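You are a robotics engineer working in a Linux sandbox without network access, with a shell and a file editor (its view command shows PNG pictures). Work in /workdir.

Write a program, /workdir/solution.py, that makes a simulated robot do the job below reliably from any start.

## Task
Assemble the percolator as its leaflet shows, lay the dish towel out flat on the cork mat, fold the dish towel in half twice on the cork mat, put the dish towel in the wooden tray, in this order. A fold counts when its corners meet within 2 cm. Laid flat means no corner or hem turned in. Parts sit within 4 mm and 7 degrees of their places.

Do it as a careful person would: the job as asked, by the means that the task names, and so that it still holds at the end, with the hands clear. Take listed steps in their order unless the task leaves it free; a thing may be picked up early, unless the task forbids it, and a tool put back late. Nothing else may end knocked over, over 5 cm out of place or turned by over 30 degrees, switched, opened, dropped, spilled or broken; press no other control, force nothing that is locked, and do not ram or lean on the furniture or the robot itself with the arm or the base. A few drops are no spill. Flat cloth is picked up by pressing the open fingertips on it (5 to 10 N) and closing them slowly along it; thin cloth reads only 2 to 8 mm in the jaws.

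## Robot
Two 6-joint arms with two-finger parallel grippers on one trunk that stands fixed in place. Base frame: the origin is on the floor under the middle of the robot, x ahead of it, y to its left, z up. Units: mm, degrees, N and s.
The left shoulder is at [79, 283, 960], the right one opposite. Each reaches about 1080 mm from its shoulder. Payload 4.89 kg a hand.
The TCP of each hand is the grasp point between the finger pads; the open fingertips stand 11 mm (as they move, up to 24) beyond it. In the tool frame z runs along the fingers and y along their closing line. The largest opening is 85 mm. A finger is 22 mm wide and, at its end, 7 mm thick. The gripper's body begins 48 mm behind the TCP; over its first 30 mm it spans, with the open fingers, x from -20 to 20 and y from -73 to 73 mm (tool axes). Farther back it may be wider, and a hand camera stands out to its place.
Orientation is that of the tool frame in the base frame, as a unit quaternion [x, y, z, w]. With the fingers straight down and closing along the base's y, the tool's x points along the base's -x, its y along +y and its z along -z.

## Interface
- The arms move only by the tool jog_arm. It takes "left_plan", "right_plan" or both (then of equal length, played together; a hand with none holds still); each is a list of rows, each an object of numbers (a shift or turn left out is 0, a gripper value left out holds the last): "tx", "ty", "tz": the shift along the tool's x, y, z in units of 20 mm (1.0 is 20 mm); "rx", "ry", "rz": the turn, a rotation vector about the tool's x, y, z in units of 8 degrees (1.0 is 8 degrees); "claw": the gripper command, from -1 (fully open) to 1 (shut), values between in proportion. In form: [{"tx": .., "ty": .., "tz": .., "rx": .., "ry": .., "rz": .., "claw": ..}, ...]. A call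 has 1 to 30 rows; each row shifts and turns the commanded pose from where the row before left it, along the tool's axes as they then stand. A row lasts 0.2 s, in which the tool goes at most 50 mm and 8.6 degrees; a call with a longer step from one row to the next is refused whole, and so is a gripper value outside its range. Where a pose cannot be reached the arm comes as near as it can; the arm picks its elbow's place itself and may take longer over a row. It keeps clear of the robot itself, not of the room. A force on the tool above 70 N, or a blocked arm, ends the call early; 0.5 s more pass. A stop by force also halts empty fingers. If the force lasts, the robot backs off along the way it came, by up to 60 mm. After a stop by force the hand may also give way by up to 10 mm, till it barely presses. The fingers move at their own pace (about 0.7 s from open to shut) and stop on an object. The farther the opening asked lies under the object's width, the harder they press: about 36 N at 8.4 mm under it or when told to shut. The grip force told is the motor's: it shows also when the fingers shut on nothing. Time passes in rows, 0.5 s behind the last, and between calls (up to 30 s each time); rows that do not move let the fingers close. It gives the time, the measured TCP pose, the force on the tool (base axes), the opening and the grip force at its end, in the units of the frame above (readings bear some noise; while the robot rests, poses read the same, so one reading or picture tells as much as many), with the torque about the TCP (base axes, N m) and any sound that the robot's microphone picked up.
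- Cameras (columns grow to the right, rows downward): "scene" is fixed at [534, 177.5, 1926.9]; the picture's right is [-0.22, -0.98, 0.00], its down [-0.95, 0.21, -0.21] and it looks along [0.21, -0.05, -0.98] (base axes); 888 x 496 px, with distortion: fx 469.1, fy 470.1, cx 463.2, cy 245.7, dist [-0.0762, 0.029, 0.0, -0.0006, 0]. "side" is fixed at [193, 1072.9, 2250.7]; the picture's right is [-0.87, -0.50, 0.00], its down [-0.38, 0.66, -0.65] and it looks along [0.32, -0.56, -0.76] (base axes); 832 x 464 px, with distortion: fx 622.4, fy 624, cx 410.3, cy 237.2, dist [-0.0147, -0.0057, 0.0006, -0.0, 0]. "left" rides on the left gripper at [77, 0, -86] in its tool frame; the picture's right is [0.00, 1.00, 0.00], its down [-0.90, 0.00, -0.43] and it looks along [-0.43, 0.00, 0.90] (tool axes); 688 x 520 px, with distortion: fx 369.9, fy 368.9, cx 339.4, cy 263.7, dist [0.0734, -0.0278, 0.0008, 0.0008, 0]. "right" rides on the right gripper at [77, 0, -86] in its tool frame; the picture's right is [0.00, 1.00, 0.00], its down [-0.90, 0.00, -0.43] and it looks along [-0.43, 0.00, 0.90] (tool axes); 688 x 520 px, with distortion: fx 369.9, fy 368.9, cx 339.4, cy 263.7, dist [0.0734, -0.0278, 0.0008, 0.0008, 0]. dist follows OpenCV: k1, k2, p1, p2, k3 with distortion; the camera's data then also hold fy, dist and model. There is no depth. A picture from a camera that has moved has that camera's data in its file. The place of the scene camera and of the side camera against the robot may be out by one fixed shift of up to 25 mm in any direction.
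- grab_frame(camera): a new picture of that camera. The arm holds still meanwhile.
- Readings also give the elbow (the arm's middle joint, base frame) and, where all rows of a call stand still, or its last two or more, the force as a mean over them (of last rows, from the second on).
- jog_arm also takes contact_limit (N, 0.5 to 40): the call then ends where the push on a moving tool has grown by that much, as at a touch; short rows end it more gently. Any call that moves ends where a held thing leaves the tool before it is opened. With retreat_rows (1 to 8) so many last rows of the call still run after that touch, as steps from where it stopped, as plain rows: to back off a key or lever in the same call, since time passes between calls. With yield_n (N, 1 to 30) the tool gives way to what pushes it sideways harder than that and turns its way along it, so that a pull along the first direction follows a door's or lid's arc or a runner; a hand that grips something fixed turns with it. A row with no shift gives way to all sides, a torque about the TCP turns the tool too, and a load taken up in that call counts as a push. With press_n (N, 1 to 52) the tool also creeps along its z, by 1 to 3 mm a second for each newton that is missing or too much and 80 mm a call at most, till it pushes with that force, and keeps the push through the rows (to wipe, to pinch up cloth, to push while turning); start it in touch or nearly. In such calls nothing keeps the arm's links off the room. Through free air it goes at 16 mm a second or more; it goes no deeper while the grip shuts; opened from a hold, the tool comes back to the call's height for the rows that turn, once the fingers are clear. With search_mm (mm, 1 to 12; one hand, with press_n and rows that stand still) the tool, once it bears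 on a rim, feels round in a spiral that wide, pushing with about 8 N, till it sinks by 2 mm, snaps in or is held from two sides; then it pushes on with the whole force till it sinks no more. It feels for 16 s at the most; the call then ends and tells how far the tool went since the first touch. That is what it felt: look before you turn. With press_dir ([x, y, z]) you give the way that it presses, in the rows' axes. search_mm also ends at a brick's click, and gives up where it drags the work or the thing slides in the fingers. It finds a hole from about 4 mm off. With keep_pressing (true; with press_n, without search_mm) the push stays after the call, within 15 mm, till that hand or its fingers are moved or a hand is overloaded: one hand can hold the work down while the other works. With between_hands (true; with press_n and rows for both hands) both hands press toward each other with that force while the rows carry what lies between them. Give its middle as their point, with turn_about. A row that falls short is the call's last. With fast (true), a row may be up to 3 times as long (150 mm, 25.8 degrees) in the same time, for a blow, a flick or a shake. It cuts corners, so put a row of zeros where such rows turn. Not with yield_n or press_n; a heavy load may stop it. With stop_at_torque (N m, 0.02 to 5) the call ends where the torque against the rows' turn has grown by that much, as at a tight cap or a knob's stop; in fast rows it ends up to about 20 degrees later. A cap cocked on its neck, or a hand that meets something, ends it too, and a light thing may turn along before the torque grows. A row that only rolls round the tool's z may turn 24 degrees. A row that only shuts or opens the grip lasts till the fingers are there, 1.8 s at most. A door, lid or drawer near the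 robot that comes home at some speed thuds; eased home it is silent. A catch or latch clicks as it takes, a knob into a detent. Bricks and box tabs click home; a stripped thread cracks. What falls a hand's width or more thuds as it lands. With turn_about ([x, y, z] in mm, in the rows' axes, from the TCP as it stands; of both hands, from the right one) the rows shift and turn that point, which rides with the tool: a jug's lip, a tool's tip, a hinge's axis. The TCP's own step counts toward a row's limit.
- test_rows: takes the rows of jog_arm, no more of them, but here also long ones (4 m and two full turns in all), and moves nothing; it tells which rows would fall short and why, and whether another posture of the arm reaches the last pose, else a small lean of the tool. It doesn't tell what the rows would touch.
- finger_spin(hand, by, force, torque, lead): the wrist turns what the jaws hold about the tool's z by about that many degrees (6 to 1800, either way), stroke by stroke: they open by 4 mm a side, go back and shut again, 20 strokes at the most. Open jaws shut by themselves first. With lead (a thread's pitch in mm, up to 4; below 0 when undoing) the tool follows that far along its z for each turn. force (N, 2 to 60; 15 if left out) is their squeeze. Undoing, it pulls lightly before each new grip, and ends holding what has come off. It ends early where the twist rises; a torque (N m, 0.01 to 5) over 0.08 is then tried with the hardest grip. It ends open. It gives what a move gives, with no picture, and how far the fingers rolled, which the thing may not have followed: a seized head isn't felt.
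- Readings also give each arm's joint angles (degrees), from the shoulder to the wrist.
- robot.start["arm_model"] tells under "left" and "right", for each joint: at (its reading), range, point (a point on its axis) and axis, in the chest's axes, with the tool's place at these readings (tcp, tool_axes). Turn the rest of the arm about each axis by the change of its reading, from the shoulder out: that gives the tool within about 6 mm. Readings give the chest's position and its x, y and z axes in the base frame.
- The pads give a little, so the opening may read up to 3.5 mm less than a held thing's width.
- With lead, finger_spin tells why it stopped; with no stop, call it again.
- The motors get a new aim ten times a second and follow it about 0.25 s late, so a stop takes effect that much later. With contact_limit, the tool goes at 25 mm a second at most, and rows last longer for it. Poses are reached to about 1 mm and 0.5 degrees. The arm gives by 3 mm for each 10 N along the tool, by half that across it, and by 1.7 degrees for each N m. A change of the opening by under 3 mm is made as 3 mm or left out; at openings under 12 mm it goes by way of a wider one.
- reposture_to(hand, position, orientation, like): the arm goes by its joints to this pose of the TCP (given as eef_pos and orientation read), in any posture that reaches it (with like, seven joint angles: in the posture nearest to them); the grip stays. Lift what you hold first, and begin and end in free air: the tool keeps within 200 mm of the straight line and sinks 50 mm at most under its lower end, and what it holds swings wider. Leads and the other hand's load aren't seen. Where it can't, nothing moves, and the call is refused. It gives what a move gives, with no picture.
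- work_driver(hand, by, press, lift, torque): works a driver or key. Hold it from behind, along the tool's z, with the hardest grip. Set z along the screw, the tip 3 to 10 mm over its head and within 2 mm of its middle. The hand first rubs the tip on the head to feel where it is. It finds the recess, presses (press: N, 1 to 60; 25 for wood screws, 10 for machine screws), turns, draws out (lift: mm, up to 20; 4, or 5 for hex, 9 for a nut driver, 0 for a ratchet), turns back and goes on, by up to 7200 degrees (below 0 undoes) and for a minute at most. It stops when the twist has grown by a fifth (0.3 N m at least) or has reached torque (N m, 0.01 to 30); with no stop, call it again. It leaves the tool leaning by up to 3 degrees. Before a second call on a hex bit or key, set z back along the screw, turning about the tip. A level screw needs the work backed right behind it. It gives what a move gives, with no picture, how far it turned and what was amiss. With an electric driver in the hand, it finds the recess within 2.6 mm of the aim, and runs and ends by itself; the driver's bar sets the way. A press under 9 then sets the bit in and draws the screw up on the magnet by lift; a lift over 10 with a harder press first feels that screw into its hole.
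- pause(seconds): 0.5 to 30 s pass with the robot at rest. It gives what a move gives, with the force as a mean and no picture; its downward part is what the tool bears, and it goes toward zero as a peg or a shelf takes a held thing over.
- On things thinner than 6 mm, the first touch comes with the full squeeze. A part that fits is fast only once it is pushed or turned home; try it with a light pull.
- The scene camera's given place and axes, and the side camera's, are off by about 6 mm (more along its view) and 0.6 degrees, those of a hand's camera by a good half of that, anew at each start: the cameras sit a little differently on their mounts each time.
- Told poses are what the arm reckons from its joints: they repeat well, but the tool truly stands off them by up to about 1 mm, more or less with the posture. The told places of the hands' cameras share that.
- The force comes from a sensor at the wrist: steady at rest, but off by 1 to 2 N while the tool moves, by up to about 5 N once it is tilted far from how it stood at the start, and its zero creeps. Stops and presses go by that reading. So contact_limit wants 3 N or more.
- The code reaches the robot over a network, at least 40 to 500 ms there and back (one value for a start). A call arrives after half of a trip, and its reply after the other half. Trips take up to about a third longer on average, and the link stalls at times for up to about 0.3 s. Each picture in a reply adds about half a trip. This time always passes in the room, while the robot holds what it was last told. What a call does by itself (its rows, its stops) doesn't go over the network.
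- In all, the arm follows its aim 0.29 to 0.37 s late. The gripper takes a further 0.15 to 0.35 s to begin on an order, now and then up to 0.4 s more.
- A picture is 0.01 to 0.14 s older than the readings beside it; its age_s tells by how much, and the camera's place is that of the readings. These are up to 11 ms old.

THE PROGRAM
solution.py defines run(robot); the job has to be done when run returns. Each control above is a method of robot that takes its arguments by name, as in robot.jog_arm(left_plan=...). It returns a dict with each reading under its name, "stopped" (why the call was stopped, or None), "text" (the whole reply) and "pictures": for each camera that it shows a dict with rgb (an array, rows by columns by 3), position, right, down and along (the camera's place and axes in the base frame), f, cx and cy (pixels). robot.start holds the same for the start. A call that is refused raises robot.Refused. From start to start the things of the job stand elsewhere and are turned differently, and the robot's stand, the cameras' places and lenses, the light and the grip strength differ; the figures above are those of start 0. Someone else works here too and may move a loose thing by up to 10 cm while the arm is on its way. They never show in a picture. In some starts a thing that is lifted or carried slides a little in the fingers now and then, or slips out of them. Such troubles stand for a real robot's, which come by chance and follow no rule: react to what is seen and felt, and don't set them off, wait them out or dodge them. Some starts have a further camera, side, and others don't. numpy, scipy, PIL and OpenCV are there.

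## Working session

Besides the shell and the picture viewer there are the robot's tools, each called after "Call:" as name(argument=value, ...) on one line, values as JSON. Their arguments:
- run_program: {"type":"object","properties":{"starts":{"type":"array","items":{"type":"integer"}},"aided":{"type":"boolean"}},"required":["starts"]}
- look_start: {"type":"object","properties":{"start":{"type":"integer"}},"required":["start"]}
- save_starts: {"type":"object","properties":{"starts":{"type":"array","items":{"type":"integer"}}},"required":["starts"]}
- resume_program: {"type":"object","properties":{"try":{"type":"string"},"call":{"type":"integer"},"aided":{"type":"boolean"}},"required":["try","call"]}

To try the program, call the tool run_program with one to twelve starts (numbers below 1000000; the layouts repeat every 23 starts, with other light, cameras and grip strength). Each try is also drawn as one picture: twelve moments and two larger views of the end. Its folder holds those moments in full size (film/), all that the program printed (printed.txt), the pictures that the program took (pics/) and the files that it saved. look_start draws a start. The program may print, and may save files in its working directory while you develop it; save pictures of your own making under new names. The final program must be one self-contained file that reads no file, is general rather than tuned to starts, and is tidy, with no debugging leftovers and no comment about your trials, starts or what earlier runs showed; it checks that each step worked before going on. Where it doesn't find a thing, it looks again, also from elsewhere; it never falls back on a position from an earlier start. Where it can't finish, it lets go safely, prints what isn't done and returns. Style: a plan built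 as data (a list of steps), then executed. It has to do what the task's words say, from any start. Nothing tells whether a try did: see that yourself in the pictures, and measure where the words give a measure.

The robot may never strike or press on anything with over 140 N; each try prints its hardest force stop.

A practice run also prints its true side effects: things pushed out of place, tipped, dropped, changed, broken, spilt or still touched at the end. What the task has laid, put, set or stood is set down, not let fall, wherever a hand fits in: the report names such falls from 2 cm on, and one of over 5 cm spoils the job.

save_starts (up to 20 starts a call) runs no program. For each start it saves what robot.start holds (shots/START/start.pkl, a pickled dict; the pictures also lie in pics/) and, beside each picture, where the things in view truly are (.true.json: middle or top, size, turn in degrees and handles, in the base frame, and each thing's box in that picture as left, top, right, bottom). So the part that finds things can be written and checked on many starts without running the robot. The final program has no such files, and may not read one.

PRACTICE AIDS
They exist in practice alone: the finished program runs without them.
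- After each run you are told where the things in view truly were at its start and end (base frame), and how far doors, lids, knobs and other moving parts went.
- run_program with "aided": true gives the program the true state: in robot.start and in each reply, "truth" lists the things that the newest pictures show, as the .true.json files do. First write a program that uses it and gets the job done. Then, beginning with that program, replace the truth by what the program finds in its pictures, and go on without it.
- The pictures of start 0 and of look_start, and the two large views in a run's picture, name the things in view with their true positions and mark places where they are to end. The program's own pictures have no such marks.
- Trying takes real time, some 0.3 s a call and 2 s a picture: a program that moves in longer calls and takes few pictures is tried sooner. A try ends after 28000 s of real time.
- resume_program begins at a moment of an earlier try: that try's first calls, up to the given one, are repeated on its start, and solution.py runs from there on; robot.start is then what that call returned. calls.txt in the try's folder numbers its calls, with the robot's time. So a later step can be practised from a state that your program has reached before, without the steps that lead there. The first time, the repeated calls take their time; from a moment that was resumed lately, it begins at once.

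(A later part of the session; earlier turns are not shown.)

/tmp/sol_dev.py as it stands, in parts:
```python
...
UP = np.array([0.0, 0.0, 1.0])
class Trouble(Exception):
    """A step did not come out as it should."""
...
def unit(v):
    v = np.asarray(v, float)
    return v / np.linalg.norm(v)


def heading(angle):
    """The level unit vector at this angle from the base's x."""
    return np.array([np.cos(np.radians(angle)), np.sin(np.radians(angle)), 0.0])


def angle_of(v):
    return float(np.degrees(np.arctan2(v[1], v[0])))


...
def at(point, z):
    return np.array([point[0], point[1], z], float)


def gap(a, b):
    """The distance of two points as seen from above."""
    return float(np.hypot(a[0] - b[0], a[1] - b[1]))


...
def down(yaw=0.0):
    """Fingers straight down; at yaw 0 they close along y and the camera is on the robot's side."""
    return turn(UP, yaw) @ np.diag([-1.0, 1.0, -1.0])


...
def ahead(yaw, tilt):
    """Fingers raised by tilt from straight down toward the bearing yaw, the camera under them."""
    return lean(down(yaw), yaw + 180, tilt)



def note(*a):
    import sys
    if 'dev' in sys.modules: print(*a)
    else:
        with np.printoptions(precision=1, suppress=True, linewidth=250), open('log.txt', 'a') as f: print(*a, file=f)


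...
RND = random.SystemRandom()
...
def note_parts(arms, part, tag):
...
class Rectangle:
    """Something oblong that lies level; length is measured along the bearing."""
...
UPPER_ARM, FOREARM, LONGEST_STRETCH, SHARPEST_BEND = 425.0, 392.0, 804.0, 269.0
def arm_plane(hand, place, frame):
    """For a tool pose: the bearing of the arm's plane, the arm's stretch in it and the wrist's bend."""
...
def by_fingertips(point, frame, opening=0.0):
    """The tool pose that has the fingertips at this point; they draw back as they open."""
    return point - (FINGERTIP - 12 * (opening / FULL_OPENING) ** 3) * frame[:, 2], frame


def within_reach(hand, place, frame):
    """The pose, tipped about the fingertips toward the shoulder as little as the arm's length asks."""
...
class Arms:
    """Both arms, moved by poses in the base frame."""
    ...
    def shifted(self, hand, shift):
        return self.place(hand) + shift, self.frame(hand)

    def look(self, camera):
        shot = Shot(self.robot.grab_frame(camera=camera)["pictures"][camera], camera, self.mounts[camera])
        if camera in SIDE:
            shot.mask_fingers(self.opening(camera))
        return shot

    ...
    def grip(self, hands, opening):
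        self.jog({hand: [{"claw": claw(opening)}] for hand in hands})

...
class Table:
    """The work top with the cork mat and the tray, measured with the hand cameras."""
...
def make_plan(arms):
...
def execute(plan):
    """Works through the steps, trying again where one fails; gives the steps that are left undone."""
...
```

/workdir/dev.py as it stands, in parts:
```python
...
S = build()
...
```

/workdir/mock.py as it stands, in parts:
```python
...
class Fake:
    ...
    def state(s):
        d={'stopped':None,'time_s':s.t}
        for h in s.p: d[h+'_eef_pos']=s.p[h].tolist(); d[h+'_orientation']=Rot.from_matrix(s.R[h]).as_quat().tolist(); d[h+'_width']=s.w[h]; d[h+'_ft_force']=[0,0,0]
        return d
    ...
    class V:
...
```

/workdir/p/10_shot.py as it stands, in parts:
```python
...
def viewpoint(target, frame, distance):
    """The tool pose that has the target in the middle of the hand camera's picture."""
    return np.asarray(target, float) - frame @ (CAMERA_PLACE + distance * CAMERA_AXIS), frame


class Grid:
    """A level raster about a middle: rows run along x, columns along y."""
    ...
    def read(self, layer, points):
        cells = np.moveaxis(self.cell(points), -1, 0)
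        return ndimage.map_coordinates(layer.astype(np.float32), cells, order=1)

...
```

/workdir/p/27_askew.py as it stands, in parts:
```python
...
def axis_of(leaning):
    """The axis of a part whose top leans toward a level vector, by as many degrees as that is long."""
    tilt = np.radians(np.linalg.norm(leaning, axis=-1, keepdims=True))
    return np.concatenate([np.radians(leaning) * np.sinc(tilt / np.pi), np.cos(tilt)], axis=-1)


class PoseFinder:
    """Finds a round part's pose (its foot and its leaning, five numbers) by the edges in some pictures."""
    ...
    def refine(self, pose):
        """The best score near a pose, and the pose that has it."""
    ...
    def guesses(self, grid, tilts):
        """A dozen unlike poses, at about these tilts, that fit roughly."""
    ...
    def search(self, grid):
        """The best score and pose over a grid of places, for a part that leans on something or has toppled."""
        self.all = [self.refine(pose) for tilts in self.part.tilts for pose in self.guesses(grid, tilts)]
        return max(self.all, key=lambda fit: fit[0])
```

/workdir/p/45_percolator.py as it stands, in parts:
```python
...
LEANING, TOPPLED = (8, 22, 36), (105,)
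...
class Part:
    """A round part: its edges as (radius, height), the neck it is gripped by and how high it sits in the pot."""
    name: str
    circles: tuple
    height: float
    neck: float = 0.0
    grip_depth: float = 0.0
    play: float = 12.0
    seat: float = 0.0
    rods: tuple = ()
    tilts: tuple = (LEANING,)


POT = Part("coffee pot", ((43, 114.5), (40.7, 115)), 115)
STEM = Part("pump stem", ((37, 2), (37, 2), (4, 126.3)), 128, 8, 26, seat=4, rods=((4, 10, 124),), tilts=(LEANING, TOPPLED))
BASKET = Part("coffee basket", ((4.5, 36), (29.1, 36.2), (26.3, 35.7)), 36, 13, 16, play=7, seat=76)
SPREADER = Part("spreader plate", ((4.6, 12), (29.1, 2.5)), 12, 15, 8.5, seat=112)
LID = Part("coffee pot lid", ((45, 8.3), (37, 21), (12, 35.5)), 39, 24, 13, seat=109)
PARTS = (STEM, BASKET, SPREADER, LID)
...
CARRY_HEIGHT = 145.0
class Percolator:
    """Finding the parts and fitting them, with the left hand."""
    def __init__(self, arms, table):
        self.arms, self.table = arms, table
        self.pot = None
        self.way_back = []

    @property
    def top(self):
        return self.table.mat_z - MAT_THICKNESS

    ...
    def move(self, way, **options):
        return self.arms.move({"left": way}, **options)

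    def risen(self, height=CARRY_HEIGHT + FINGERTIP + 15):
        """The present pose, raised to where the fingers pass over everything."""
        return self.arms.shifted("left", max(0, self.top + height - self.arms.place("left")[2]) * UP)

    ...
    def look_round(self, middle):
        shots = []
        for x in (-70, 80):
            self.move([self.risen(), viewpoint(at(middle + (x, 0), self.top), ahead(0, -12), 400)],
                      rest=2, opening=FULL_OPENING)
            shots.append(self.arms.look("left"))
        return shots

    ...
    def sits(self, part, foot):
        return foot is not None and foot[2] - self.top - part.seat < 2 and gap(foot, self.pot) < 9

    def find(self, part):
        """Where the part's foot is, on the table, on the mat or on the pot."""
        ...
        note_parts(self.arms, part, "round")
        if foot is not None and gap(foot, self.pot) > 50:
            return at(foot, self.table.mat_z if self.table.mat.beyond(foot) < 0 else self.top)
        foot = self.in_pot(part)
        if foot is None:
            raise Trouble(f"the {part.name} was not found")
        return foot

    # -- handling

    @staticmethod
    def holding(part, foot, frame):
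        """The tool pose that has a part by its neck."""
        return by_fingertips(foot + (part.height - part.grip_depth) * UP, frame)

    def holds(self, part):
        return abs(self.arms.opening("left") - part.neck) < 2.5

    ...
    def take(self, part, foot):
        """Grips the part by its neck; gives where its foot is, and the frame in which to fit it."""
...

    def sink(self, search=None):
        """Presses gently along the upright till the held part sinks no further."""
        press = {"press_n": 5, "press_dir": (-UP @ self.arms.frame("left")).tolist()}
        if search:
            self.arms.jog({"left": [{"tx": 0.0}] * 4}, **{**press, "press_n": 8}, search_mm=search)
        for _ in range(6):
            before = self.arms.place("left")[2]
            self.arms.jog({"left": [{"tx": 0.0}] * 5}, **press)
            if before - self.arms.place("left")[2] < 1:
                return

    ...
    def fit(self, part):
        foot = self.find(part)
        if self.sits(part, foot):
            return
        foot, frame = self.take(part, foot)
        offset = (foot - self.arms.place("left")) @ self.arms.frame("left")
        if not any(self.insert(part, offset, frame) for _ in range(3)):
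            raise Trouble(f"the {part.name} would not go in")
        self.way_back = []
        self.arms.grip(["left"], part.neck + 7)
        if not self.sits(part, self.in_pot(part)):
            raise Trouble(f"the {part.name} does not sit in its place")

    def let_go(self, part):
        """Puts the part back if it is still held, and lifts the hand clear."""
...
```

View /workdir/v/m.png

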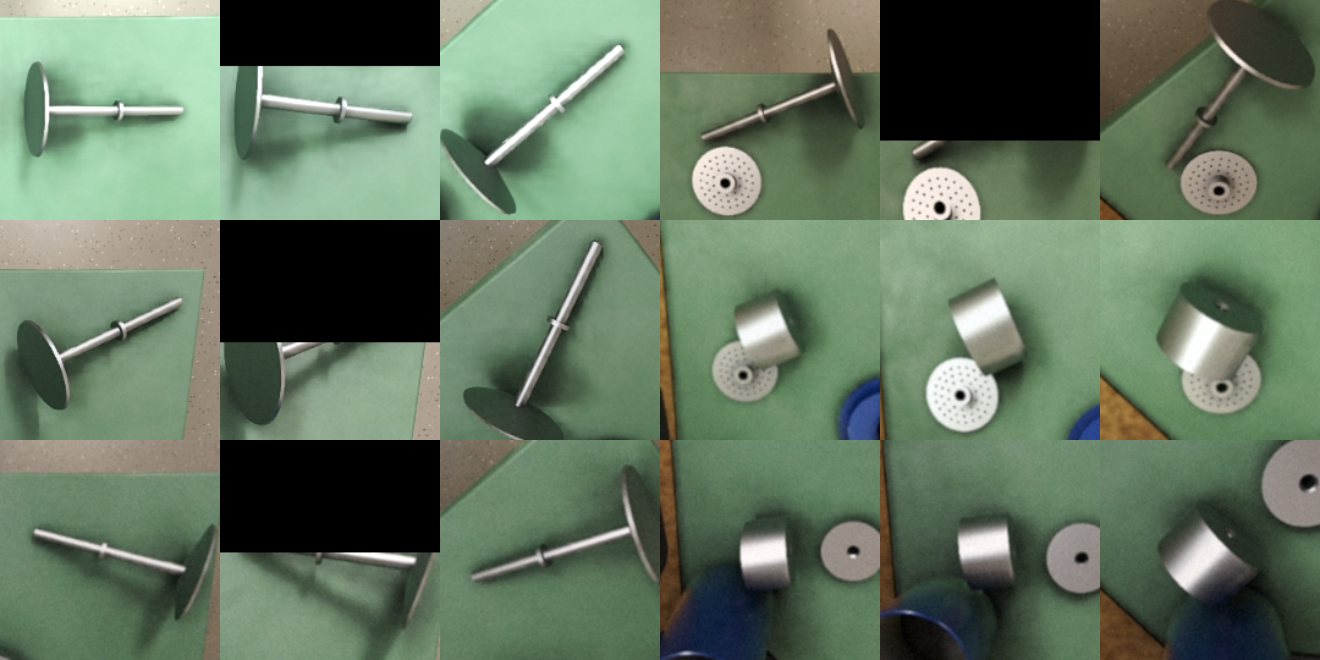

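```bash
cd /workdir; cp -r p p_v50; python3 - <<'E'
s=open('p/27_askew.py').read()
s=s.replace('''        self.all = [self.refine(pose) for tilts in self.part.tilts for pose in self.guesses(grid, tilts)]
        return max(self.all, key=lambda fit: fit[0])
''','''        fits = [self.refine(pose) for tilts in self.part.tilts for pose in self.guesses(grid, tilts)]
        note("  fits", sorted(round(fit[0], 2) for fit in fits)[-5:])
        return max(fits, key=lambda fit: fit[0])
''')
open('p/27_askew.py','w').write(s)
s=open('p/45_percolator.py').read()
s=s.replace('''STEM = Part("pump stem", ((37, 2), (37, 2), (4, 126.3)), 128, 8, 26, seat=4, rods=((4, 10, 124),), tilts=(LEANING, TOPPLED))
''','''STEM = Part("pump stem", ((37, 2), (37, 2), (4, 126.3)), 128, 8, 26, seat=4,
            rods=((4, 10, 124),), tilts=(LEANING, TOPPLED))
''')
s=s.replace('''    """A round part: its edges as (radius, height), the neck it is gripped by and how high it sits in the pot."""
''','''    """A round part: its edges, the neck it is gripped by, how high it sits in the pot and how it can lie askew.

    Circles are (radius, height) and rods are (radius, low end, high end).
    """
''')
s=s.replace('''        self.way_back = []

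    @property
    def top''','''        self.way_back = []
        self.first_places = {}

    @property
    def top''')
s=s.replace('''    # -- handling
''','''    def find_askew(self, part):
        """The foot and the leaning of a part that does not stand level."""
        shots = self.look_round(self.middle + (-50, 90)) + self.look_round(self.middle + (-50, -90))
        _, pose = PoseFinder(shots, part, self.top).search(Grid(self.middle, 210, 220, 4.0))
        note("  askew", _, pose)
        middle = pose[:3] + part.height / 2 * axis_of(pose[3:])
        for yaw in (-40, 40):
            self.move([self.risen(), viewpoint(middle, ahead(yaw, 0), 290)], rest=2)
            shots.append(self.arms.look("left"))
        score, pose = PoseFinder(shots, part, self.top).search(Grid(pose[:2], 40, 40, 4.0))
        note("  askew", score, pose, pose[:3] + part.height / 2 * axis_of(pose[3:]), np.hypot(*pose[3:]))
        note_parts(self.arms, part, "askew")
        if score < 0.38:
            raise Trouble(f"the {part.name} was not found")
        return pose[:3], pose[3:]

    # -- handling
''')
s=s.replace('''    def sink(self, search=None):''','''    def stand_up(self, part):
        """Takes a part that lies askew by its neck, and stands it upright where it was first taken from."""
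        foot, leaning = self.find_askew(part)
        spot, station, tilt = self.first_places[part], part.height - part.grip_depth, np.hypot(*leaning)
        neck, bearing = foot + station * axis_of(leaning), angle_of(leaning)
        for slant in np.linspace(min(tilt, 35), 0, 8):
            frame = ahead(bearing, -slant)
            if gap(neck - 120 * frame[:, 2], self.pot) > 100 and arm_plane("left", neck, frame)[1] < LONGEST_STRETCH:
                break
        place, frame = within_reach("left", *by_fingertips(neck, frame))
        near = place - 45 * frame[:, 2]
        note("  slant", slant, frame[:, 2] * 100, neck)
        self.move([self.risen(), (at(near, self.risen()[0][2]), frame), (near, frame)],
                  opening=part.neck + part.play + 2, rest=1)
        self.move((place + 2 * frame[:, 2], frame), contact=5)
        self.arms.grip(["left"], max(0, part.neck - 9))
        note_parts(self.arms, part, "gripped")
        if not self.holds(part):
            raise Trouble(f"the fingers missed the {part.name}")
        yaws = arm_plane("left", spot, down())[0] + np.array([0, -35, 35])
        upright = ahead(max(yaws, key=lambda yaw: min(gap(spot - 120 * heading(yaw), self.pot), 150)),
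                        min(tilt - slant, 60))
        above, near, below = (by_fingertips(spot + (station + rise) * UP, upright) for rise in (CARRY_HEIGHT, 25, -8))
        self.move([self.arms.shifted("left", CARRY_HEIGHT * UP), above, near], pace=30, ramp=2)
        note_parts(self.arms, part, "turned")
        self.move(below, contact=4)
        self.arms.grip(["left"], part.neck + part.play)
        self.move([self.arms.shifted("left", -45 * self.arms.frame("left")[:, 2]), above], pace=20)
        note_parts(self.arms, part, "stood")

    def sink(self, search=None):''')
s=s.replace('''        foot = self.find(part)
        if self.sits(part, foot):
            return
        foot, frame = self.take(part, foot)
        offset''','''        if self.misses.get(part, 0) % 2:
            pass
        foot = self.find(part)
        if self.sits(part, foot):
            return
        foot, frame = self.take(part, foot)
        offset''') if 0 else s
open('p/45_percolator.py','w').write(s)
E
grep -n "def viewpoint" -A12 p/10_shot.py; grep -n "class Grid" -A28 p/10_shot.py; cat mock3.py | head -60
```

```text
9:def viewpoint(target, frame, distance):
10-    """The tool pose that has the target in the middle of the hand camera's picture."""
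11-    return np.asarray(target, float) - frame @ (CAMERA_PLACE + distance * CAMERA_AXIS), frame
12-
13-
14-class Grid:
15-    """A level raster about a middle: rows run along x, columns along y."""
16-
17-    def __init__(self, middle, half_x, half_y, step):
18-        self.step = step
19-        self.origin = np.array([middle[0] - half_x, middle[1] - half_y], float)
20-        self.shape = (int(2 * half_x / step) + 1, int(2 * half_y / step) + 1)
21-        self.xy = self.place(np.stack(np.indices(self.shape), axis=-1))
14:class Grid:
15-    """A level raster about a middle: rows run along x, columns along y."""
16-
17-    def __init__(self, middle, half_x, half_y, step):
18-        self.step = step
19-        self.origin = np.array([middle[0] - half_x, middle[1] - half_y], float)
20-        self.shape = (int(2 * half_x / step) + 1, int(2 * half_y / step) + 1)
21-        self.xy = self.place(np.stack(np.indices(self.shape), axis=-1))
22-
23-    def place(self, cell):
24-        return self.origin + np.asarray(cell, float) * self.step
25-
26-    def cell(self, point):
27-        return (np.asarray(point, float)[..., :2] - self.origin) / self.step
28-
29-    def points(self, z):
30-        return np.dstack([self.xy, np.full(self.shape, float(z))])
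31-
32-    def read(self, layer, points):
33-        cells = np.moveaxis(self.cell(points), -1, 0)
34-        return ndimage.map_coordinates(layer.astype(np.float32), cells, order=1)
35-
36-    def disc(self, radius):
37-        size = 2 * max(1, int(round(radius / self.step))) + 1
38-        return cv2.getStructuringElement(cv2.MORPH_ELLIPSE, (size, size))
39-
40-
41-class Shot:
42-    """A camera's picture; mount is that camera's measured turn (degrees) and shift (mm)."""
from mock import *
S.note=lambda *a:None; S.note_seen=lambda *a:None
Real=S.LyingTowel
def synth(poly,mid,half=(290,400)):
    t=Real.__new__(Real); t.grid=g=S.Grid(mid,*half,1.0); m=np.zeros(g.shape,np.uint8)
    cv2.fillPoly(m,[g.cell(np.array(poly,float))[:,::-1].round().astype(np.int32)],1); t.mask=m>0; t.area=float(m.sum())
    t.outline=g.place(S.border(t.mask)); t.middle=g.xy[t.mask].mean(axis=0); t.depth=S.ndimage.distance_transform_edt(t.mask); t.whole=True; t.weave=np.zeros(g.shape); return t
rect=lambda m,*a:S.Rectangle(np.array(m,float),*a).corners()
for my in (-110,-10,90):
  for flap in (1,-1):
    r=Fake(); A=S.Arms(r); A.look=lambda h:None; T=S.Table(A); T.mat=S.Rectangle(np.array([810.,my]),0,400,560); T.mat_z=744; T.front=588; T.tray=S.Rectangle(np.array([790.,my-423]),0,285,225); W=S.Towel(A,T); T.find_tray=lambda:A.move({'right':S.viewpoint(S.at(T.tray.middle+(25,0),775),S.ahead(0,18),380)},opening=85)
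    def low(hand):
        g=S.at(A.place(S.OTHER[hand]),1020)
        for i,d in ((35,400),(55,300),(15,300)): A.move({hand:W.level_view(hand,g,i,d)},opening=85)
        return g
    W.lowest_corner=low; y0=my-40; side=1 if my-45>0 else -1
    flaps=[(850,y0+253),(850,y0-253),(850-239,y0+flap*85)]
    Q=[lambda:rect((800,my),30,250,120),lambda:flaps,lambda:rect(W.middle-(50,0),88,412,293),lambda:rect(W.middle,88,412,293),lambda:rect(W.middle,90,412,293)+np.array([[0,1],[0,1],[0,-1],[0,-1]])*0,
       lambda:rect(W.spot,0,296,208),lambda:rect((570+148,W.spot[1]),0,296,208),lambda:rect(W.spot,90,208,150),lambda:rect(W.spot,5,208,150),lambda:rect(T.tray.middle,0,208,150)]
    A.look=lambda h:h; S.drift=lambda *a:np.zeros(2); S.upper_flap=lambda *a:'left' if flap==1 else 'right'; S.LyingTowel=lambda shots,mid,z,half=(290,400),on_wood=0:synth(Q.pop(0)(),mid,half)
    print(my,flap)
    for f in (W.spread,W.fold_once,W.fold_again,W.stow):
        f()
        if f==W.spread or flap==1: r.report(f.__name__)
    A.move({'left':W.hang_pose('left'),'right':W.level_view('right',S.at(W.middle,1050),35,300)}); r.w['left']=3.; W.let_go(); r.report('lower'); assert not Q
```

```bash
cd /workdir; python3 - <<'E'
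s=open('p/45_percolator.py').read()
a=s.index('        above, near, below = (by_fingertips(spot'); b=s.index('    def sink(')
s=s[:a]+'''        self.way_back = [by_fingertips(spot + (station + rise) * UP, upright) for rise in (CARRY_HEIGHT, 0)]
        self.let_go(part)
        note_parts(self.arms, part, "stood")
        return spot

'''+s[b:]
s=s.replace('''"""Takes a part that lies askew by its neck, and stands it upright where it was first taken from."""''','''"""Takes a part that lies askew and stands it upright where it was first taken from; gives that place."""''')
s=s.replace('''        foot = self.find(part)
        if self.sits(part, foot):
            return
        foot, frame = self.take(part, foot)
        offset''','''        """Fits a part; if it has been dropped and cannot be taken as it lies, it is stood up first."""
        try:
            foot = self.find(part)
            if self.sits(part, foot):
                return
            foot, frame = self.take(part, foot)
        except Trouble:
            if part not in self.first_places:
                raise
            self.let_go(part)
            foot, frame = self.take(part, self.stand_up(part))
        self.first_places.setdefault(part, foot)
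        offset''')
s=s.replace("if score < 0.38:","if score < 0.4:")
open('p/45_percolator.py','w').write(s)
E
cat > x/d2.py <<'E'
V.update(limit=1000)

def true_part(arms, part):
    return next((t for t in arms.state.get('truth', []) if t['name'] == part.name), None)

_insert = Percolator.insert
DROPS = {p: n for p, n in zip(PARTS, (2, 1, 2, 0))}
def insert(self, part, offset, frame):
    import json
    arms = self.arms
    if DROPS[part] <= 0: return _insert(self, part, offset, frame)
    DROPS[part] -= 1
    foot = arms.place("left") + arms.frame("left") @ offset
    R = {p.name: r for p, r in zip(PARTS, (37, 29, 29, 45))}
    others = [t for t in ALL.values() if t['name'] in [p.name for p in PARTS[PARTS.index(part) + 1:]]]
    o = min(others, key=lambda t: gap(t['centre'], foot) + RND.uniform(0, 60))
    far = gap(o['centre'], foot) - R[o['name']] - R[part.name] + RND.uniform(15, 45); way = at(unit(o['centre'][:2] - foot[:2]), 0)
    top = arms.shifted("left", (self.top + RND.choice([60, CARRY_HEIGHT]) - foot[2]) * UP)
    self.move([top, (top[0] + far * way, top[1])], pace=35, ramp=3, rest=1)
    arms.grip(["left"], part.neck + 8)
    self.move(arms.shifted("left", 10 * UP), rest=3)
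    self.way_back = []
    note("DROP", part.name, "on", o['name'])
    raise Trouble("dropped on purpose")
Percolator.insert = insert
ALL = {}
_fp = Percolator.find_pot
def find_pot(self):
    shots = _fp(self)
    ALL.update({t['name']: t for t in self.arms.state.get('truth', [])})
    return shots
Percolator.find_pot = find_pot

def run(robot):
    plan = make_plan(Arms(robot))[:4]
    for step in plan: step.tries = 5
    undone = execute(plan)
    note("END", [step.aim for step in undone])
    print("undone", len(undone))
E
./mk.sh x/d2.py; cat mock.py | head -50
```

```text
1917 solution.py
from dev import *
from scipy.spatial.transform import Rotation as Rot
class Fake:
    class Refused(Exception): pass
    def __init__(s):
        s.p={'left':np.array([580.,356,1070]),'right':np.array([549.,-114,1072])}; s.R={h:S.down() for h in s.p}; s.w={h:85. for h in s.p}; s.t=0; s.worst={}; s.start=s.state(); s.held=3.
    def state(s):
        d={'stopped':None,'time_s':s.t}
        for h in s.p: d[h+'_eef_pos']=s.p[h].tolist(); d[h+'_orientation']=Rot.from_matrix(s.R[h]).as_quat().tolist(); d[h+'_width']=s.w[h]; d[h+'_ft_force']=[0,0,0]
        return d
    def jog_arm(s,left_plan=None,right_plan=None,**k):
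        n=len(left_plan or right_plan); assert n<=30
        for i in range(n):
            for h,pl in (('left',left_plan),('right',right_plan)):
                if not pl: continue
                r=pl[i]; t=20*np.array([r.get(a,0) for a in('tx','ty','tz')]); q=8*np.array([r.get(a,0) for a in('rx','ry','rz')])
                assert np.linalg.norm(t)<=(150 if k.get("fast") else 50) and np.linalg.norm(q)<=8.6,(t,q)
                s.p[h]=s.p[h]+s.R[h]@t; s.R[h]=s.R[h]@Rot.from_rotvec(q,degrees=True).as_matrix()
                if 'claw' in r: s.w[h]=max((1-r['claw'])*42.5,s.held)
                b,st,bend=S.arm_plane(h,s.p[h],s.R[h]); ax=S.heading(b+90); d5=S.unit(np.cross(s.R[h][:,2],ax))
                roll=np.degrees(np.arctan2(np.cross(d5,-s.R[h][:,0])@-s.R[h][:,2],d5@-s.R[h][:,0]))
                for nm,v in (('roll',abs(roll)),('stretch',st),('bend',bend),('-sing',-np.linalg.norm(np.cross(s.R[h][:,2],ax)))): s.worst[h[0]+nm]=round(max(s.worst.get(h[0]+nm,-1e9),v),2)
            s.worst['-gap']=round(max(s.worst.get('-gap',-1e9),-np.linalg.norm(s.p['left']-s.p['right'])))
        s.t+=n*.2+.5; return s.state()
    def report(s,tag): print(tag,'t%.0f'%s.t,{k:float(v) for k,v in s.worst.items()}); s.worst={}
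S.note_state=lambda a:None; S.note_towel=lambda a,t:None
if __name__=='__main__':
  def pair(run,a,b): return [shot(f'runs/{run}/pics/{a:03d}_left'),shot(f'runs/{run}/pics/{b:03d}_right')]
  flat=S.LyingTowel(pair('011_start3',107,108),[780,30],746); print(flat.rectangle(),flat.flaw(flat.rectangle()),[round(h.merit,2) for h in flat.hems()])
  part=S.LyingTowel(pair('007_start19',60,61),[780,30],746); print([(round(h.merit,2),h.outward) for h in part.hems()])
  S.note=lambda *a:None
  for my in (-110,90):
    r=Fake(); A=S.Arms(r); A.look=lambda h:None; T=S.Table(A); T.mat=S.Rectangle(np.array([810.,my]),0,400,560); T.mat_z=744; W=S.Towel(A,T)
    ov=lambda m=None: T.overview(W.middle if m is None else m)
    ov(); r.report('overview')
    def low(hand):
        g=S.at(A.place(S.OTHER[hand]),1020)
        for i,d in ((35,400),(55,300),(15,300)): A.move({hand:W.level_view(hand,g,i,d)},opening=85)
        return g
    W.lowest_corner=low
    W.open_out(part); r.report('open_out'); ov()
    for hem in flat.hems()[:2]+part.hems()[:1]: W.lay_by_hem(flat,hem); ov(); r.report('hem')
    class V:
        def __init__(s,*a): s.r=S.Rectangle(*a)
        def rectangle(s): return s.r
    W.view=lambda m=None:(ov(m),V(W.middle,90,420,300))[1]; W.fold_once(0); r.report('fold1')
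    W.view=lambda m=None:(ov(m),V(W.landing,60 if my>50 else -60,300,210))[1]; W.fold_again(0); r.report('fold2')
    T.find_tray=lambda:S.Rectangle(np.array([790.,my-423]),0,285,225)
    W.view=lambda m=None:(ov(m),V(W.landing-(25,0),90,210,150))[1]
    W.stow(0); r.report('stow')
```

```bash
cd /workdir; cat > mock4.py <<'E'
from mock import *
S.note=lambda *a:None; S.note_parts=lambda *a:None
for x in (640,760,900):
  for y in (300,560):
    row=[]
    for b in (0,60,120,180,-120,-60):
        r=Fake(); r.held=8.; A=S.Arms(r); T=S.Table(A); T.mat=S.Rectangle(np.array([810.,0]),0,400,560); T.mat_z=744
        P=S.Percolator(A,T); P.pot=np.array([780.,420,740]); P.first_places[S.STEM]=np.array([x,y+20,740.])
        P.find_askew=lambda p:(np.array([x,y,776.]),105*S.heading(b)[:2])
        try: P.stand_up(S.STEM); w=r.worst; row.append('b%d r%.0f s%.0f be%.0f'%(b,w['lroll'],w['lstretch'],w['lbend']))
        except S.Trouble as e: row.append(str(e))
    print(x,y,row)
E
python3 mock4.py; grep -n "SHARPEST_BEND" p/*.py
```

```text
640 300 ['b0 r6 s798 be239', 'b60 r51 s620 be239', 'b120 r92 s532 be239', 'b180 r178 s529 be239', 'b-120 r99 s543 be239', 'b-60 r39 s784 be239']
640 560 ['b0 r16 s798 be237', 'b60 r20 s801 be237', 'b120 r64 s575 be237', 'b180 r141 s528 be237', 'b-120 r133 s532 be237', 'b-60 r77 s621 be237']
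760 300 ['b0 r7 s804 be223', 'b60 r52 s719 be223', 'b120 r99 s548 be223', 'b180 r179 s533 be223', 'b-120 r104 s626 be223', 'b-60 r42 s803 be223']
760 560 ['b0 r17 s800 be222', 'b60 r24 s803 be222', 'b120 r74 s651 be222', 'b180 r151 s532 be222', 'b-120 r131 s539 be222', 'b-60 r74 s720 be222']
900 300 ['b0 r28 s801 be188', 'b60 r51 s803 be188', 'b120 r113 s763 be188', 'b180 r179 s627 be188', 'b-120 r108 s737 be188', 'b-60 r56 s803 be188']
900 560 ['b0 r28 s801 be194', 'b60 r37 s802 be194', 'b120 r83 s755 be194', 'b180 r158 s583 be194', 'b-120 r134 s764 be194', 'b-60 r69 s803 be194']
p/30_arms.py:8:UPPER_ARM, FOREARM, LONGEST_STRETCH, SHARPEST_BEND = 425.0, 392.0, 804.0, 269.0
p/50_towel.py:359:        return next((w for w in ways if max(arm_plane(hand, *pose)[2] for pose in w) < SHARPEST_BEND), ways[-1])
```

Call:
run_program(starts=[100,101,102,103,105,108,109,110], aided=true)

```text
start 100: the program ran to its end; ended at 501 s after 224 calls; force stops 0; side effects: none; picture: runs/051_start100/film.png
truly, at the start (base frame, mm): coffee pot middle [930.0, 507.0, 797.0], turned 98.0 degrees; pump stem middle [639.0, 560.0, 804.0], turned 67.0 degrees; coffee basket middle [625.0, 428.0, 758.0], turned 107.0 degrees; spreader plate middle [761.0, 448.0, 746.0], turned 117.0 degrees; coffee pot lid middle [767.0, 607.0, 759.0], turned 120.0 degrees; dish towel middle [803.0, 46.0, 768.0], its own corners [[675.0, 40.0, 762.0], [773.0, 29.0, 755.0], [961.0, 14.0, 750.0], [798.0, -49.0, 745.0]], 20% lying open; cork mat top [810.0, 90.0, 744.0], turned -90.0 degrees; wooden tray top [790.0, -333.0, 746.0], turned -90.0 degrees
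truly, at the end (base frame, mm): coffee pot middle [930.0, 507.0, 797.0], turned 98.0 degrees; pump stem middle [931.0, 496.0, 808.0], turned -68.0 degrees; coffee basket middle [679.0, 442.0, 769.0], turned 94.0 degrees; spreader plate middle [626.0, 429.0, 746.0], turned 127.0 degrees; coffee pot lid middle [767.0, 607.0, 759.0], turned 120.0 degrees; dish towel middle [803.0, 46.0, 768.0], its own corners [[675.0, 40.0, 762.0], [773.0, 29.0, 755.0], [961.0, 14.0, 750.0], [798.0, -49.0, 745.0]], 20% lying open; cork mat top [810.0, 90.0, 744.0], turned -90.0 degrees; wooden tray top [790.0, -333.0, 746.0], turned -90.0 degrees; wooden tray middle [790.0, -333.0, 757.0], turned -90.0 degrees
undone 2

start 101: the program ran to its end; ended at 354 s after 135 calls; force stops 0; side effects: none; picture: runs/051_start101/film.png
truly, at the start (base frame, mm): coffee pot middle [903.0, 345.0, 797.0], turned -7.0 degrees; pump stem middle [661.0, 485.0, 804.0], turned -21.0 degrees; coffee basket middle [664.0, 331.0, 758.0], turned -50.0 degrees; spreader plate middle [762.0, 335.0, 746.0], turned 112.0 degrees; coffee pot lid middle [873.0, 476.0, 759.0], turned -108.0 degrees; dish towel middle [829.0, -75.0, 769.0], its own corners [[714.0, -47.0, 745.0], [814.0, -79.0, 752.0], [969.0, -115.0, 746.0], [810.0, -158.0, 745.0]], 19% lying open; cork mat top [810.0, -10.0, 744.0], turned -90.0 degrees; wooden tray top [790.0, -433.0, 746.0], turned -90.0 degrees; wooden tray middle [790.0, -433.0, 757.0], turned -90.0 degrees
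truly, at the end (base frame, mm): coffee pot middle [903.0, 345.0, 797.0], turned -7.0 degrees; pump stem middle [604.0, 421.0, 750.0], turned -84.0 degrees; coffee basket middle [664.0, 331.0, 758.0], turned -50.0 degrees; spreader plate middle [762.0, 335.0, 746.0], turned 112.0 degrees; coffee pot lid middle [873.0, 476.0, 759.0], turned -108.0 degrees; dish towel middle [829.0, -75.0, 769.0], its own corners [[714.0, -47.0, 745.0], [814.0, -79.0, 752.0], [969.0, -115.0, 746.0], [810.0, -158.0, 745.0]], 19% lying open; cork mat top [810.0, -10.0, 744.0], turned -90.0 degrees; wooden tray top [790.0, -433.0, 746.0], turned -90.0 degrees; wooden tray middle [790.0, -433.0, 757.0], turned -90.0 degrees
undone 3

start 102: the program ran to its end; ended at 421 s after 222 calls; force stops 0; side effects: none; picture: runs/051_start102/film.png
truly, at the start (base frame, mm): coffee pot middle [936.0, 398.0, 797.0], turned -148.0 degrees; pump stem middle [664.0, 463.0, 804.0], turned -159.0 degrees; coffee basket middle [772.0, 534.0, 758.0], turned -158.0 degrees; spreader plate middle [678.0, 348.0, 746.0], turned 71.0 degrees; coffee pot lid middle [789.0, 417.0, 759.0], turned -177.0 degrees; dish towel middle [833.0, 55.0, 766.0], its own corners [[706.0, 19.0, 745.0], [811.0, 37.0, 745.0], [981.0, 49.0, 745.0], [867.0, 104.0, 745.0]], 18% lying open; cork mat top [810.0, -10.0, 744.0], turned -90.0 degrees; wooden tray top [790.0, -433.0, 746.0], turned -90.0 degrees
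truly, at the end (base frame, mm): coffee pot middle [936.0, 398.0, 797.0], turned -148.0 degrees; pump stem middle [946.0, 404.0, 808.0], turned 127.0 degrees; coffee basket middle [798.0, 480.0, 768.0], turned -132.0 degrees; spreader plate middle [771.0, 534.0, 746.0], turned 43.0 degrees; coffee pot lid middle [789.0, 417.0, 759.0], turned -177.0 degrees; dish towel middle [833.0, 55.0, 766.0], its own corners [[706.0, 19.0, 745.0], [811.0, 37.0, 745.0], [981.0, 49.0, 745.0], [867.0, 104.0, 745.0]], 18% lying open; cork mat top [810.0, -10.0, 744.0], turned -90.0 degrees; wooden tray top [790.0, -433.0, 746.0], turned -90.0 degrees; wooden tray middle [790.0, -433.0, 757.0], turned -90.0 degrees
undone 2

start 103: the program ran to its end; ended at 392 s after 147 calls; force stops 0; side effects: perc stem on the floor; picture: runs/051_start103/film.png
truly, at the start (base frame, mm): coffee pot middle [918.0, 437.0, 797.0], turned 87.0 degrees; pump stem middle [661.0, 491.0, 804.0], turned -82.0 degrees; coffee basket middle [669.0, 351.0, 758.0], turned 126.0 degrees; spreader plate middle [775.0, 357.0, 746.0], turned -79.0 degrees; coffee pot lid middle [787.0, 477.0, 759.0], turned 50.0 degrees; dish towel middle [812.0, -35.0, 767.0], its own corners [[683.0, -23.0, 754.0], [784.0, -34.0, 745.0], [950.0, -41.0, 747.0], [787.0, -86.0, 782.0]], 20% lying open; cork mat top [810.0, -10.0, 744.0], turned -90.0 degrees; wooden tray top [790.0, -433.0, 746.0], turned -90.0 degrees
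truly, at the end (base frame, mm): coffee pot middle [918.0, 437.0, 797.0], turned 87.0 degrees; pump stem middle [172.0, 434.0, 20.0], turned 62.0 degrees; coffee basket middle [669.0, 351.0, 758.0], turned 126.0 degrees; spreader plate middle [775.0, 357.0, 746.0], turned -79.0 degrees; coffee pot lid middle [787.0, 477.0, 759.0], turned 50.0 degrees; dish towel middle [812.0, -35.0, 767.0], its own corners [[683.0, -23.0, 754.0], [784.0, -34.0, 745.0], [950.0, -41.0, 747.0], [787.0, -86.0, 782.0]], 20% lying open; cork mat top [810.0, -10.0, 744.0], turned -90.0 degrees; wooden tray top [790.0, -433.0, 746.0], turned -90.0 degrees; wooden tray middle [790.0, -433.0, 757.0], turned -90.0 degrees; percolator leaflet middle [1133.0, 181.0, 873.0], turned -87.0 degrees
undone 3

start 105: the program ran to its end; ended at 509 s after 254 calls; force stops 0; side effects: none; picture: runs/051_start105/film.png
truly, at the start (base frame, mm): coffee pot middle [922.0, 369.0, 797.0], turned -37.0 degrees; pump stem middle [682.0, 469.0, 804.0], turned -139.0 degrees; coffee basket middle [657.0, 360.0, 758.0], turned -56.0 degrees; spreader plate middle [783.0, 362.0, 746.0], turned -99.0 degrees; coffee pot lid middle [814.0, 513.0, 759.0], turned 93.0 degrees; dish towel middle [805.0, 20.0, 765.0], its own corners [[667.0, 53.0, 749.0], [764.0, 37.0, 745.0], [933.0, 13.0, 747.0], [764.0, 4.0, 804.0]], 21% lying open; cork mat top [810.0, -10.0, 744.0], turned -90.0 degrees; wooden tray top [790.0, -433.0, 746.0], turned -90.0 degrees
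truly, at the end (base frame, mm): 
undone 1

start 108: the program ran to its end; ended at 389 s after 196 calls; force stops 0; side effects: none; picture: runs/051_start108/film.png
truly, at the start (base frame, mm): coffee pot middle [918.0, 322.0, 797.0], turned 49.0 degrees; pump stem middle [707.0, 497.0, 804.0], turned 74.0 degrees; coffee basket middle [663.0, 364.0, 758.0], turned -157.0 degrees; spreader plate middle [784.0, 392.0, 746.0], turned 170.0 degrees; coffee pot lid middle [843.0, 506.0, 759.0], turned 86.0 degrees; dish towel middle [850.0, -49.0, 766.0], its own corners [[715.0, -16.0, 745.0], [800.0, -64.0, 745.0], [939.0, -98.0, 745.0], [803.0, -1.0, 758.0]], 20% lying open; cork mat top [810.0, -10.0, 744.0], turned -90.0 degrees; wooden tray top [790.0, -433.0, 746.0], turned -90.0 degrees
truly, at the end (base frame, mm): coffee pot middle [918.0, 322.0, 797.0], turned 49.0 degrees; pump stem middle [911.0, 313.0, 808.0], turned -49.0 degrees; coffee basket middle [760.0, 387.0, 765.0], turned -171.0 degrees; spreader plate middle [790.0, 392.0, 746.0], turned 169.0 degrees; coffee pot lid middle [843.0, 506.0, 759.0], turned 86.0 degrees; dish towel middle [850.0, -49.0, 766.0], its own corners [[715.0, -16.0, 745.0], [800.0, -64.0, 745.0], [939.0, -98.0, 745.0], [803.0, -1.0, 758.0]], 20% lying open; cork mat top [810.0, -10.0, 744.0], turned -90.0 degrees; wooden tray top [790.0, -433.0, 746.0], turned -90.0 degrees; wooden tray middle [790.0, -433.0, 757.0], turned -90.0 degrees
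undone 2

start 109: the program ran to its end; ended at 392 s after 146 calls; force stops 0; side effects: perc stem on the floor; picture: runs/051_start109/film.png
truly, at the start (base frame, mm): coffee pot middle [940.0, 421.0, 797.0], turned -125.0 degrees; pump stem middle [795.0, 514.0, 804.0], turned 50.0 degrees; coffee basket middle [695.0, 452.0, 758.0], turned 86.0 degrees; spreader plate middle [785.0, 401.0, 746.0], turned -49.0 degrees; coffee pot lid middle [930.0, 598.0, 759.0], turned 143.0 degrees; dish towel middle [835.0, 95.0, 766.0], its own corners [[714.0, 175.0, 756.0], [790.0, 110.0, 745.0], [929.0, 15.0, 745.0], [866.0, 146.0, 755.0]], 19% lying open; cork mat top [810.0, 90.0, 744.0], turned -90.0 degrees; wooden tray top [790.0, -333.0, 746.0], turned -90.0 degrees
truly, at the end (base frame, mm): 
undone 3

start 110: the program ran to its end; ended at 319 s after 130 calls; force stops 0; side effects: perc stem on the floor; picture: runs/051_start110/film.png
truly, at the start (base frame, mm): coffee pot middle [912.0, 325.0, 797.0], turned 146.0 degrees; pump stem middle [668.0, 346.0, 804.0], turned -88.0 degrees; coffee basket middle [670.0, 490.0, 758.0], turned 30.0 degrees; spreader plate middle [762.0, 361.0, 746.0], turned 87.0 degrees; coffee pot lid middle [814.0, 491.0, 759.0], turned -177.0 degrees; dish towel middle [777.0, -30.0, 769.0], its own corners [[662.0, 15.0, 745.0], [748.0, -22.0, 745.0], [883.0, -110.0, 745.0], [735.0, -7.0, 804.0]], 17% lying open; cork mat top [810.0, -10.0, 744.0], turned -90.0 degrees; wooden tray top [790.0, -433.0, 746.0], turned -90.0 degrees
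truly, at the end (base frame, mm): coffee pot middle [912.0, 325.0, 797.0], turned 146.0 degrees; pump stem middle [538.0, 318.0, 64.0], turned -84.0 degrees; coffee basket middle [670.0, 490.0, 758.0], turned 30.0 degrees; spreader plate middle [762.0, 361.0, 746.0], turned 87.0 degrees; coffee pot lid middle [814.0, 491.0, 759.0], turned -177.0 degrees; dish towel middle [777.0, -30.0, 769.0], its own corners [[662.0, 15.0, 745.0], [748.0, -22.0, 745.0], [883.0, -110.0, 745.0], [735.0, -7.0, 804.0]], 17% lying open; cork mat top [810.0, -10.0, 744.0], turned -90.0 degrees; wooden tray top [790.0, -433.0, 746.0], turned -90.0 degrees; wooden tray middle [790.0, -433.0, 757.0], turned -90.0 degrees; percolator leaflet middle [1127.0, 190.0, 873.0], turned -88.0 degrees
undone 3
```

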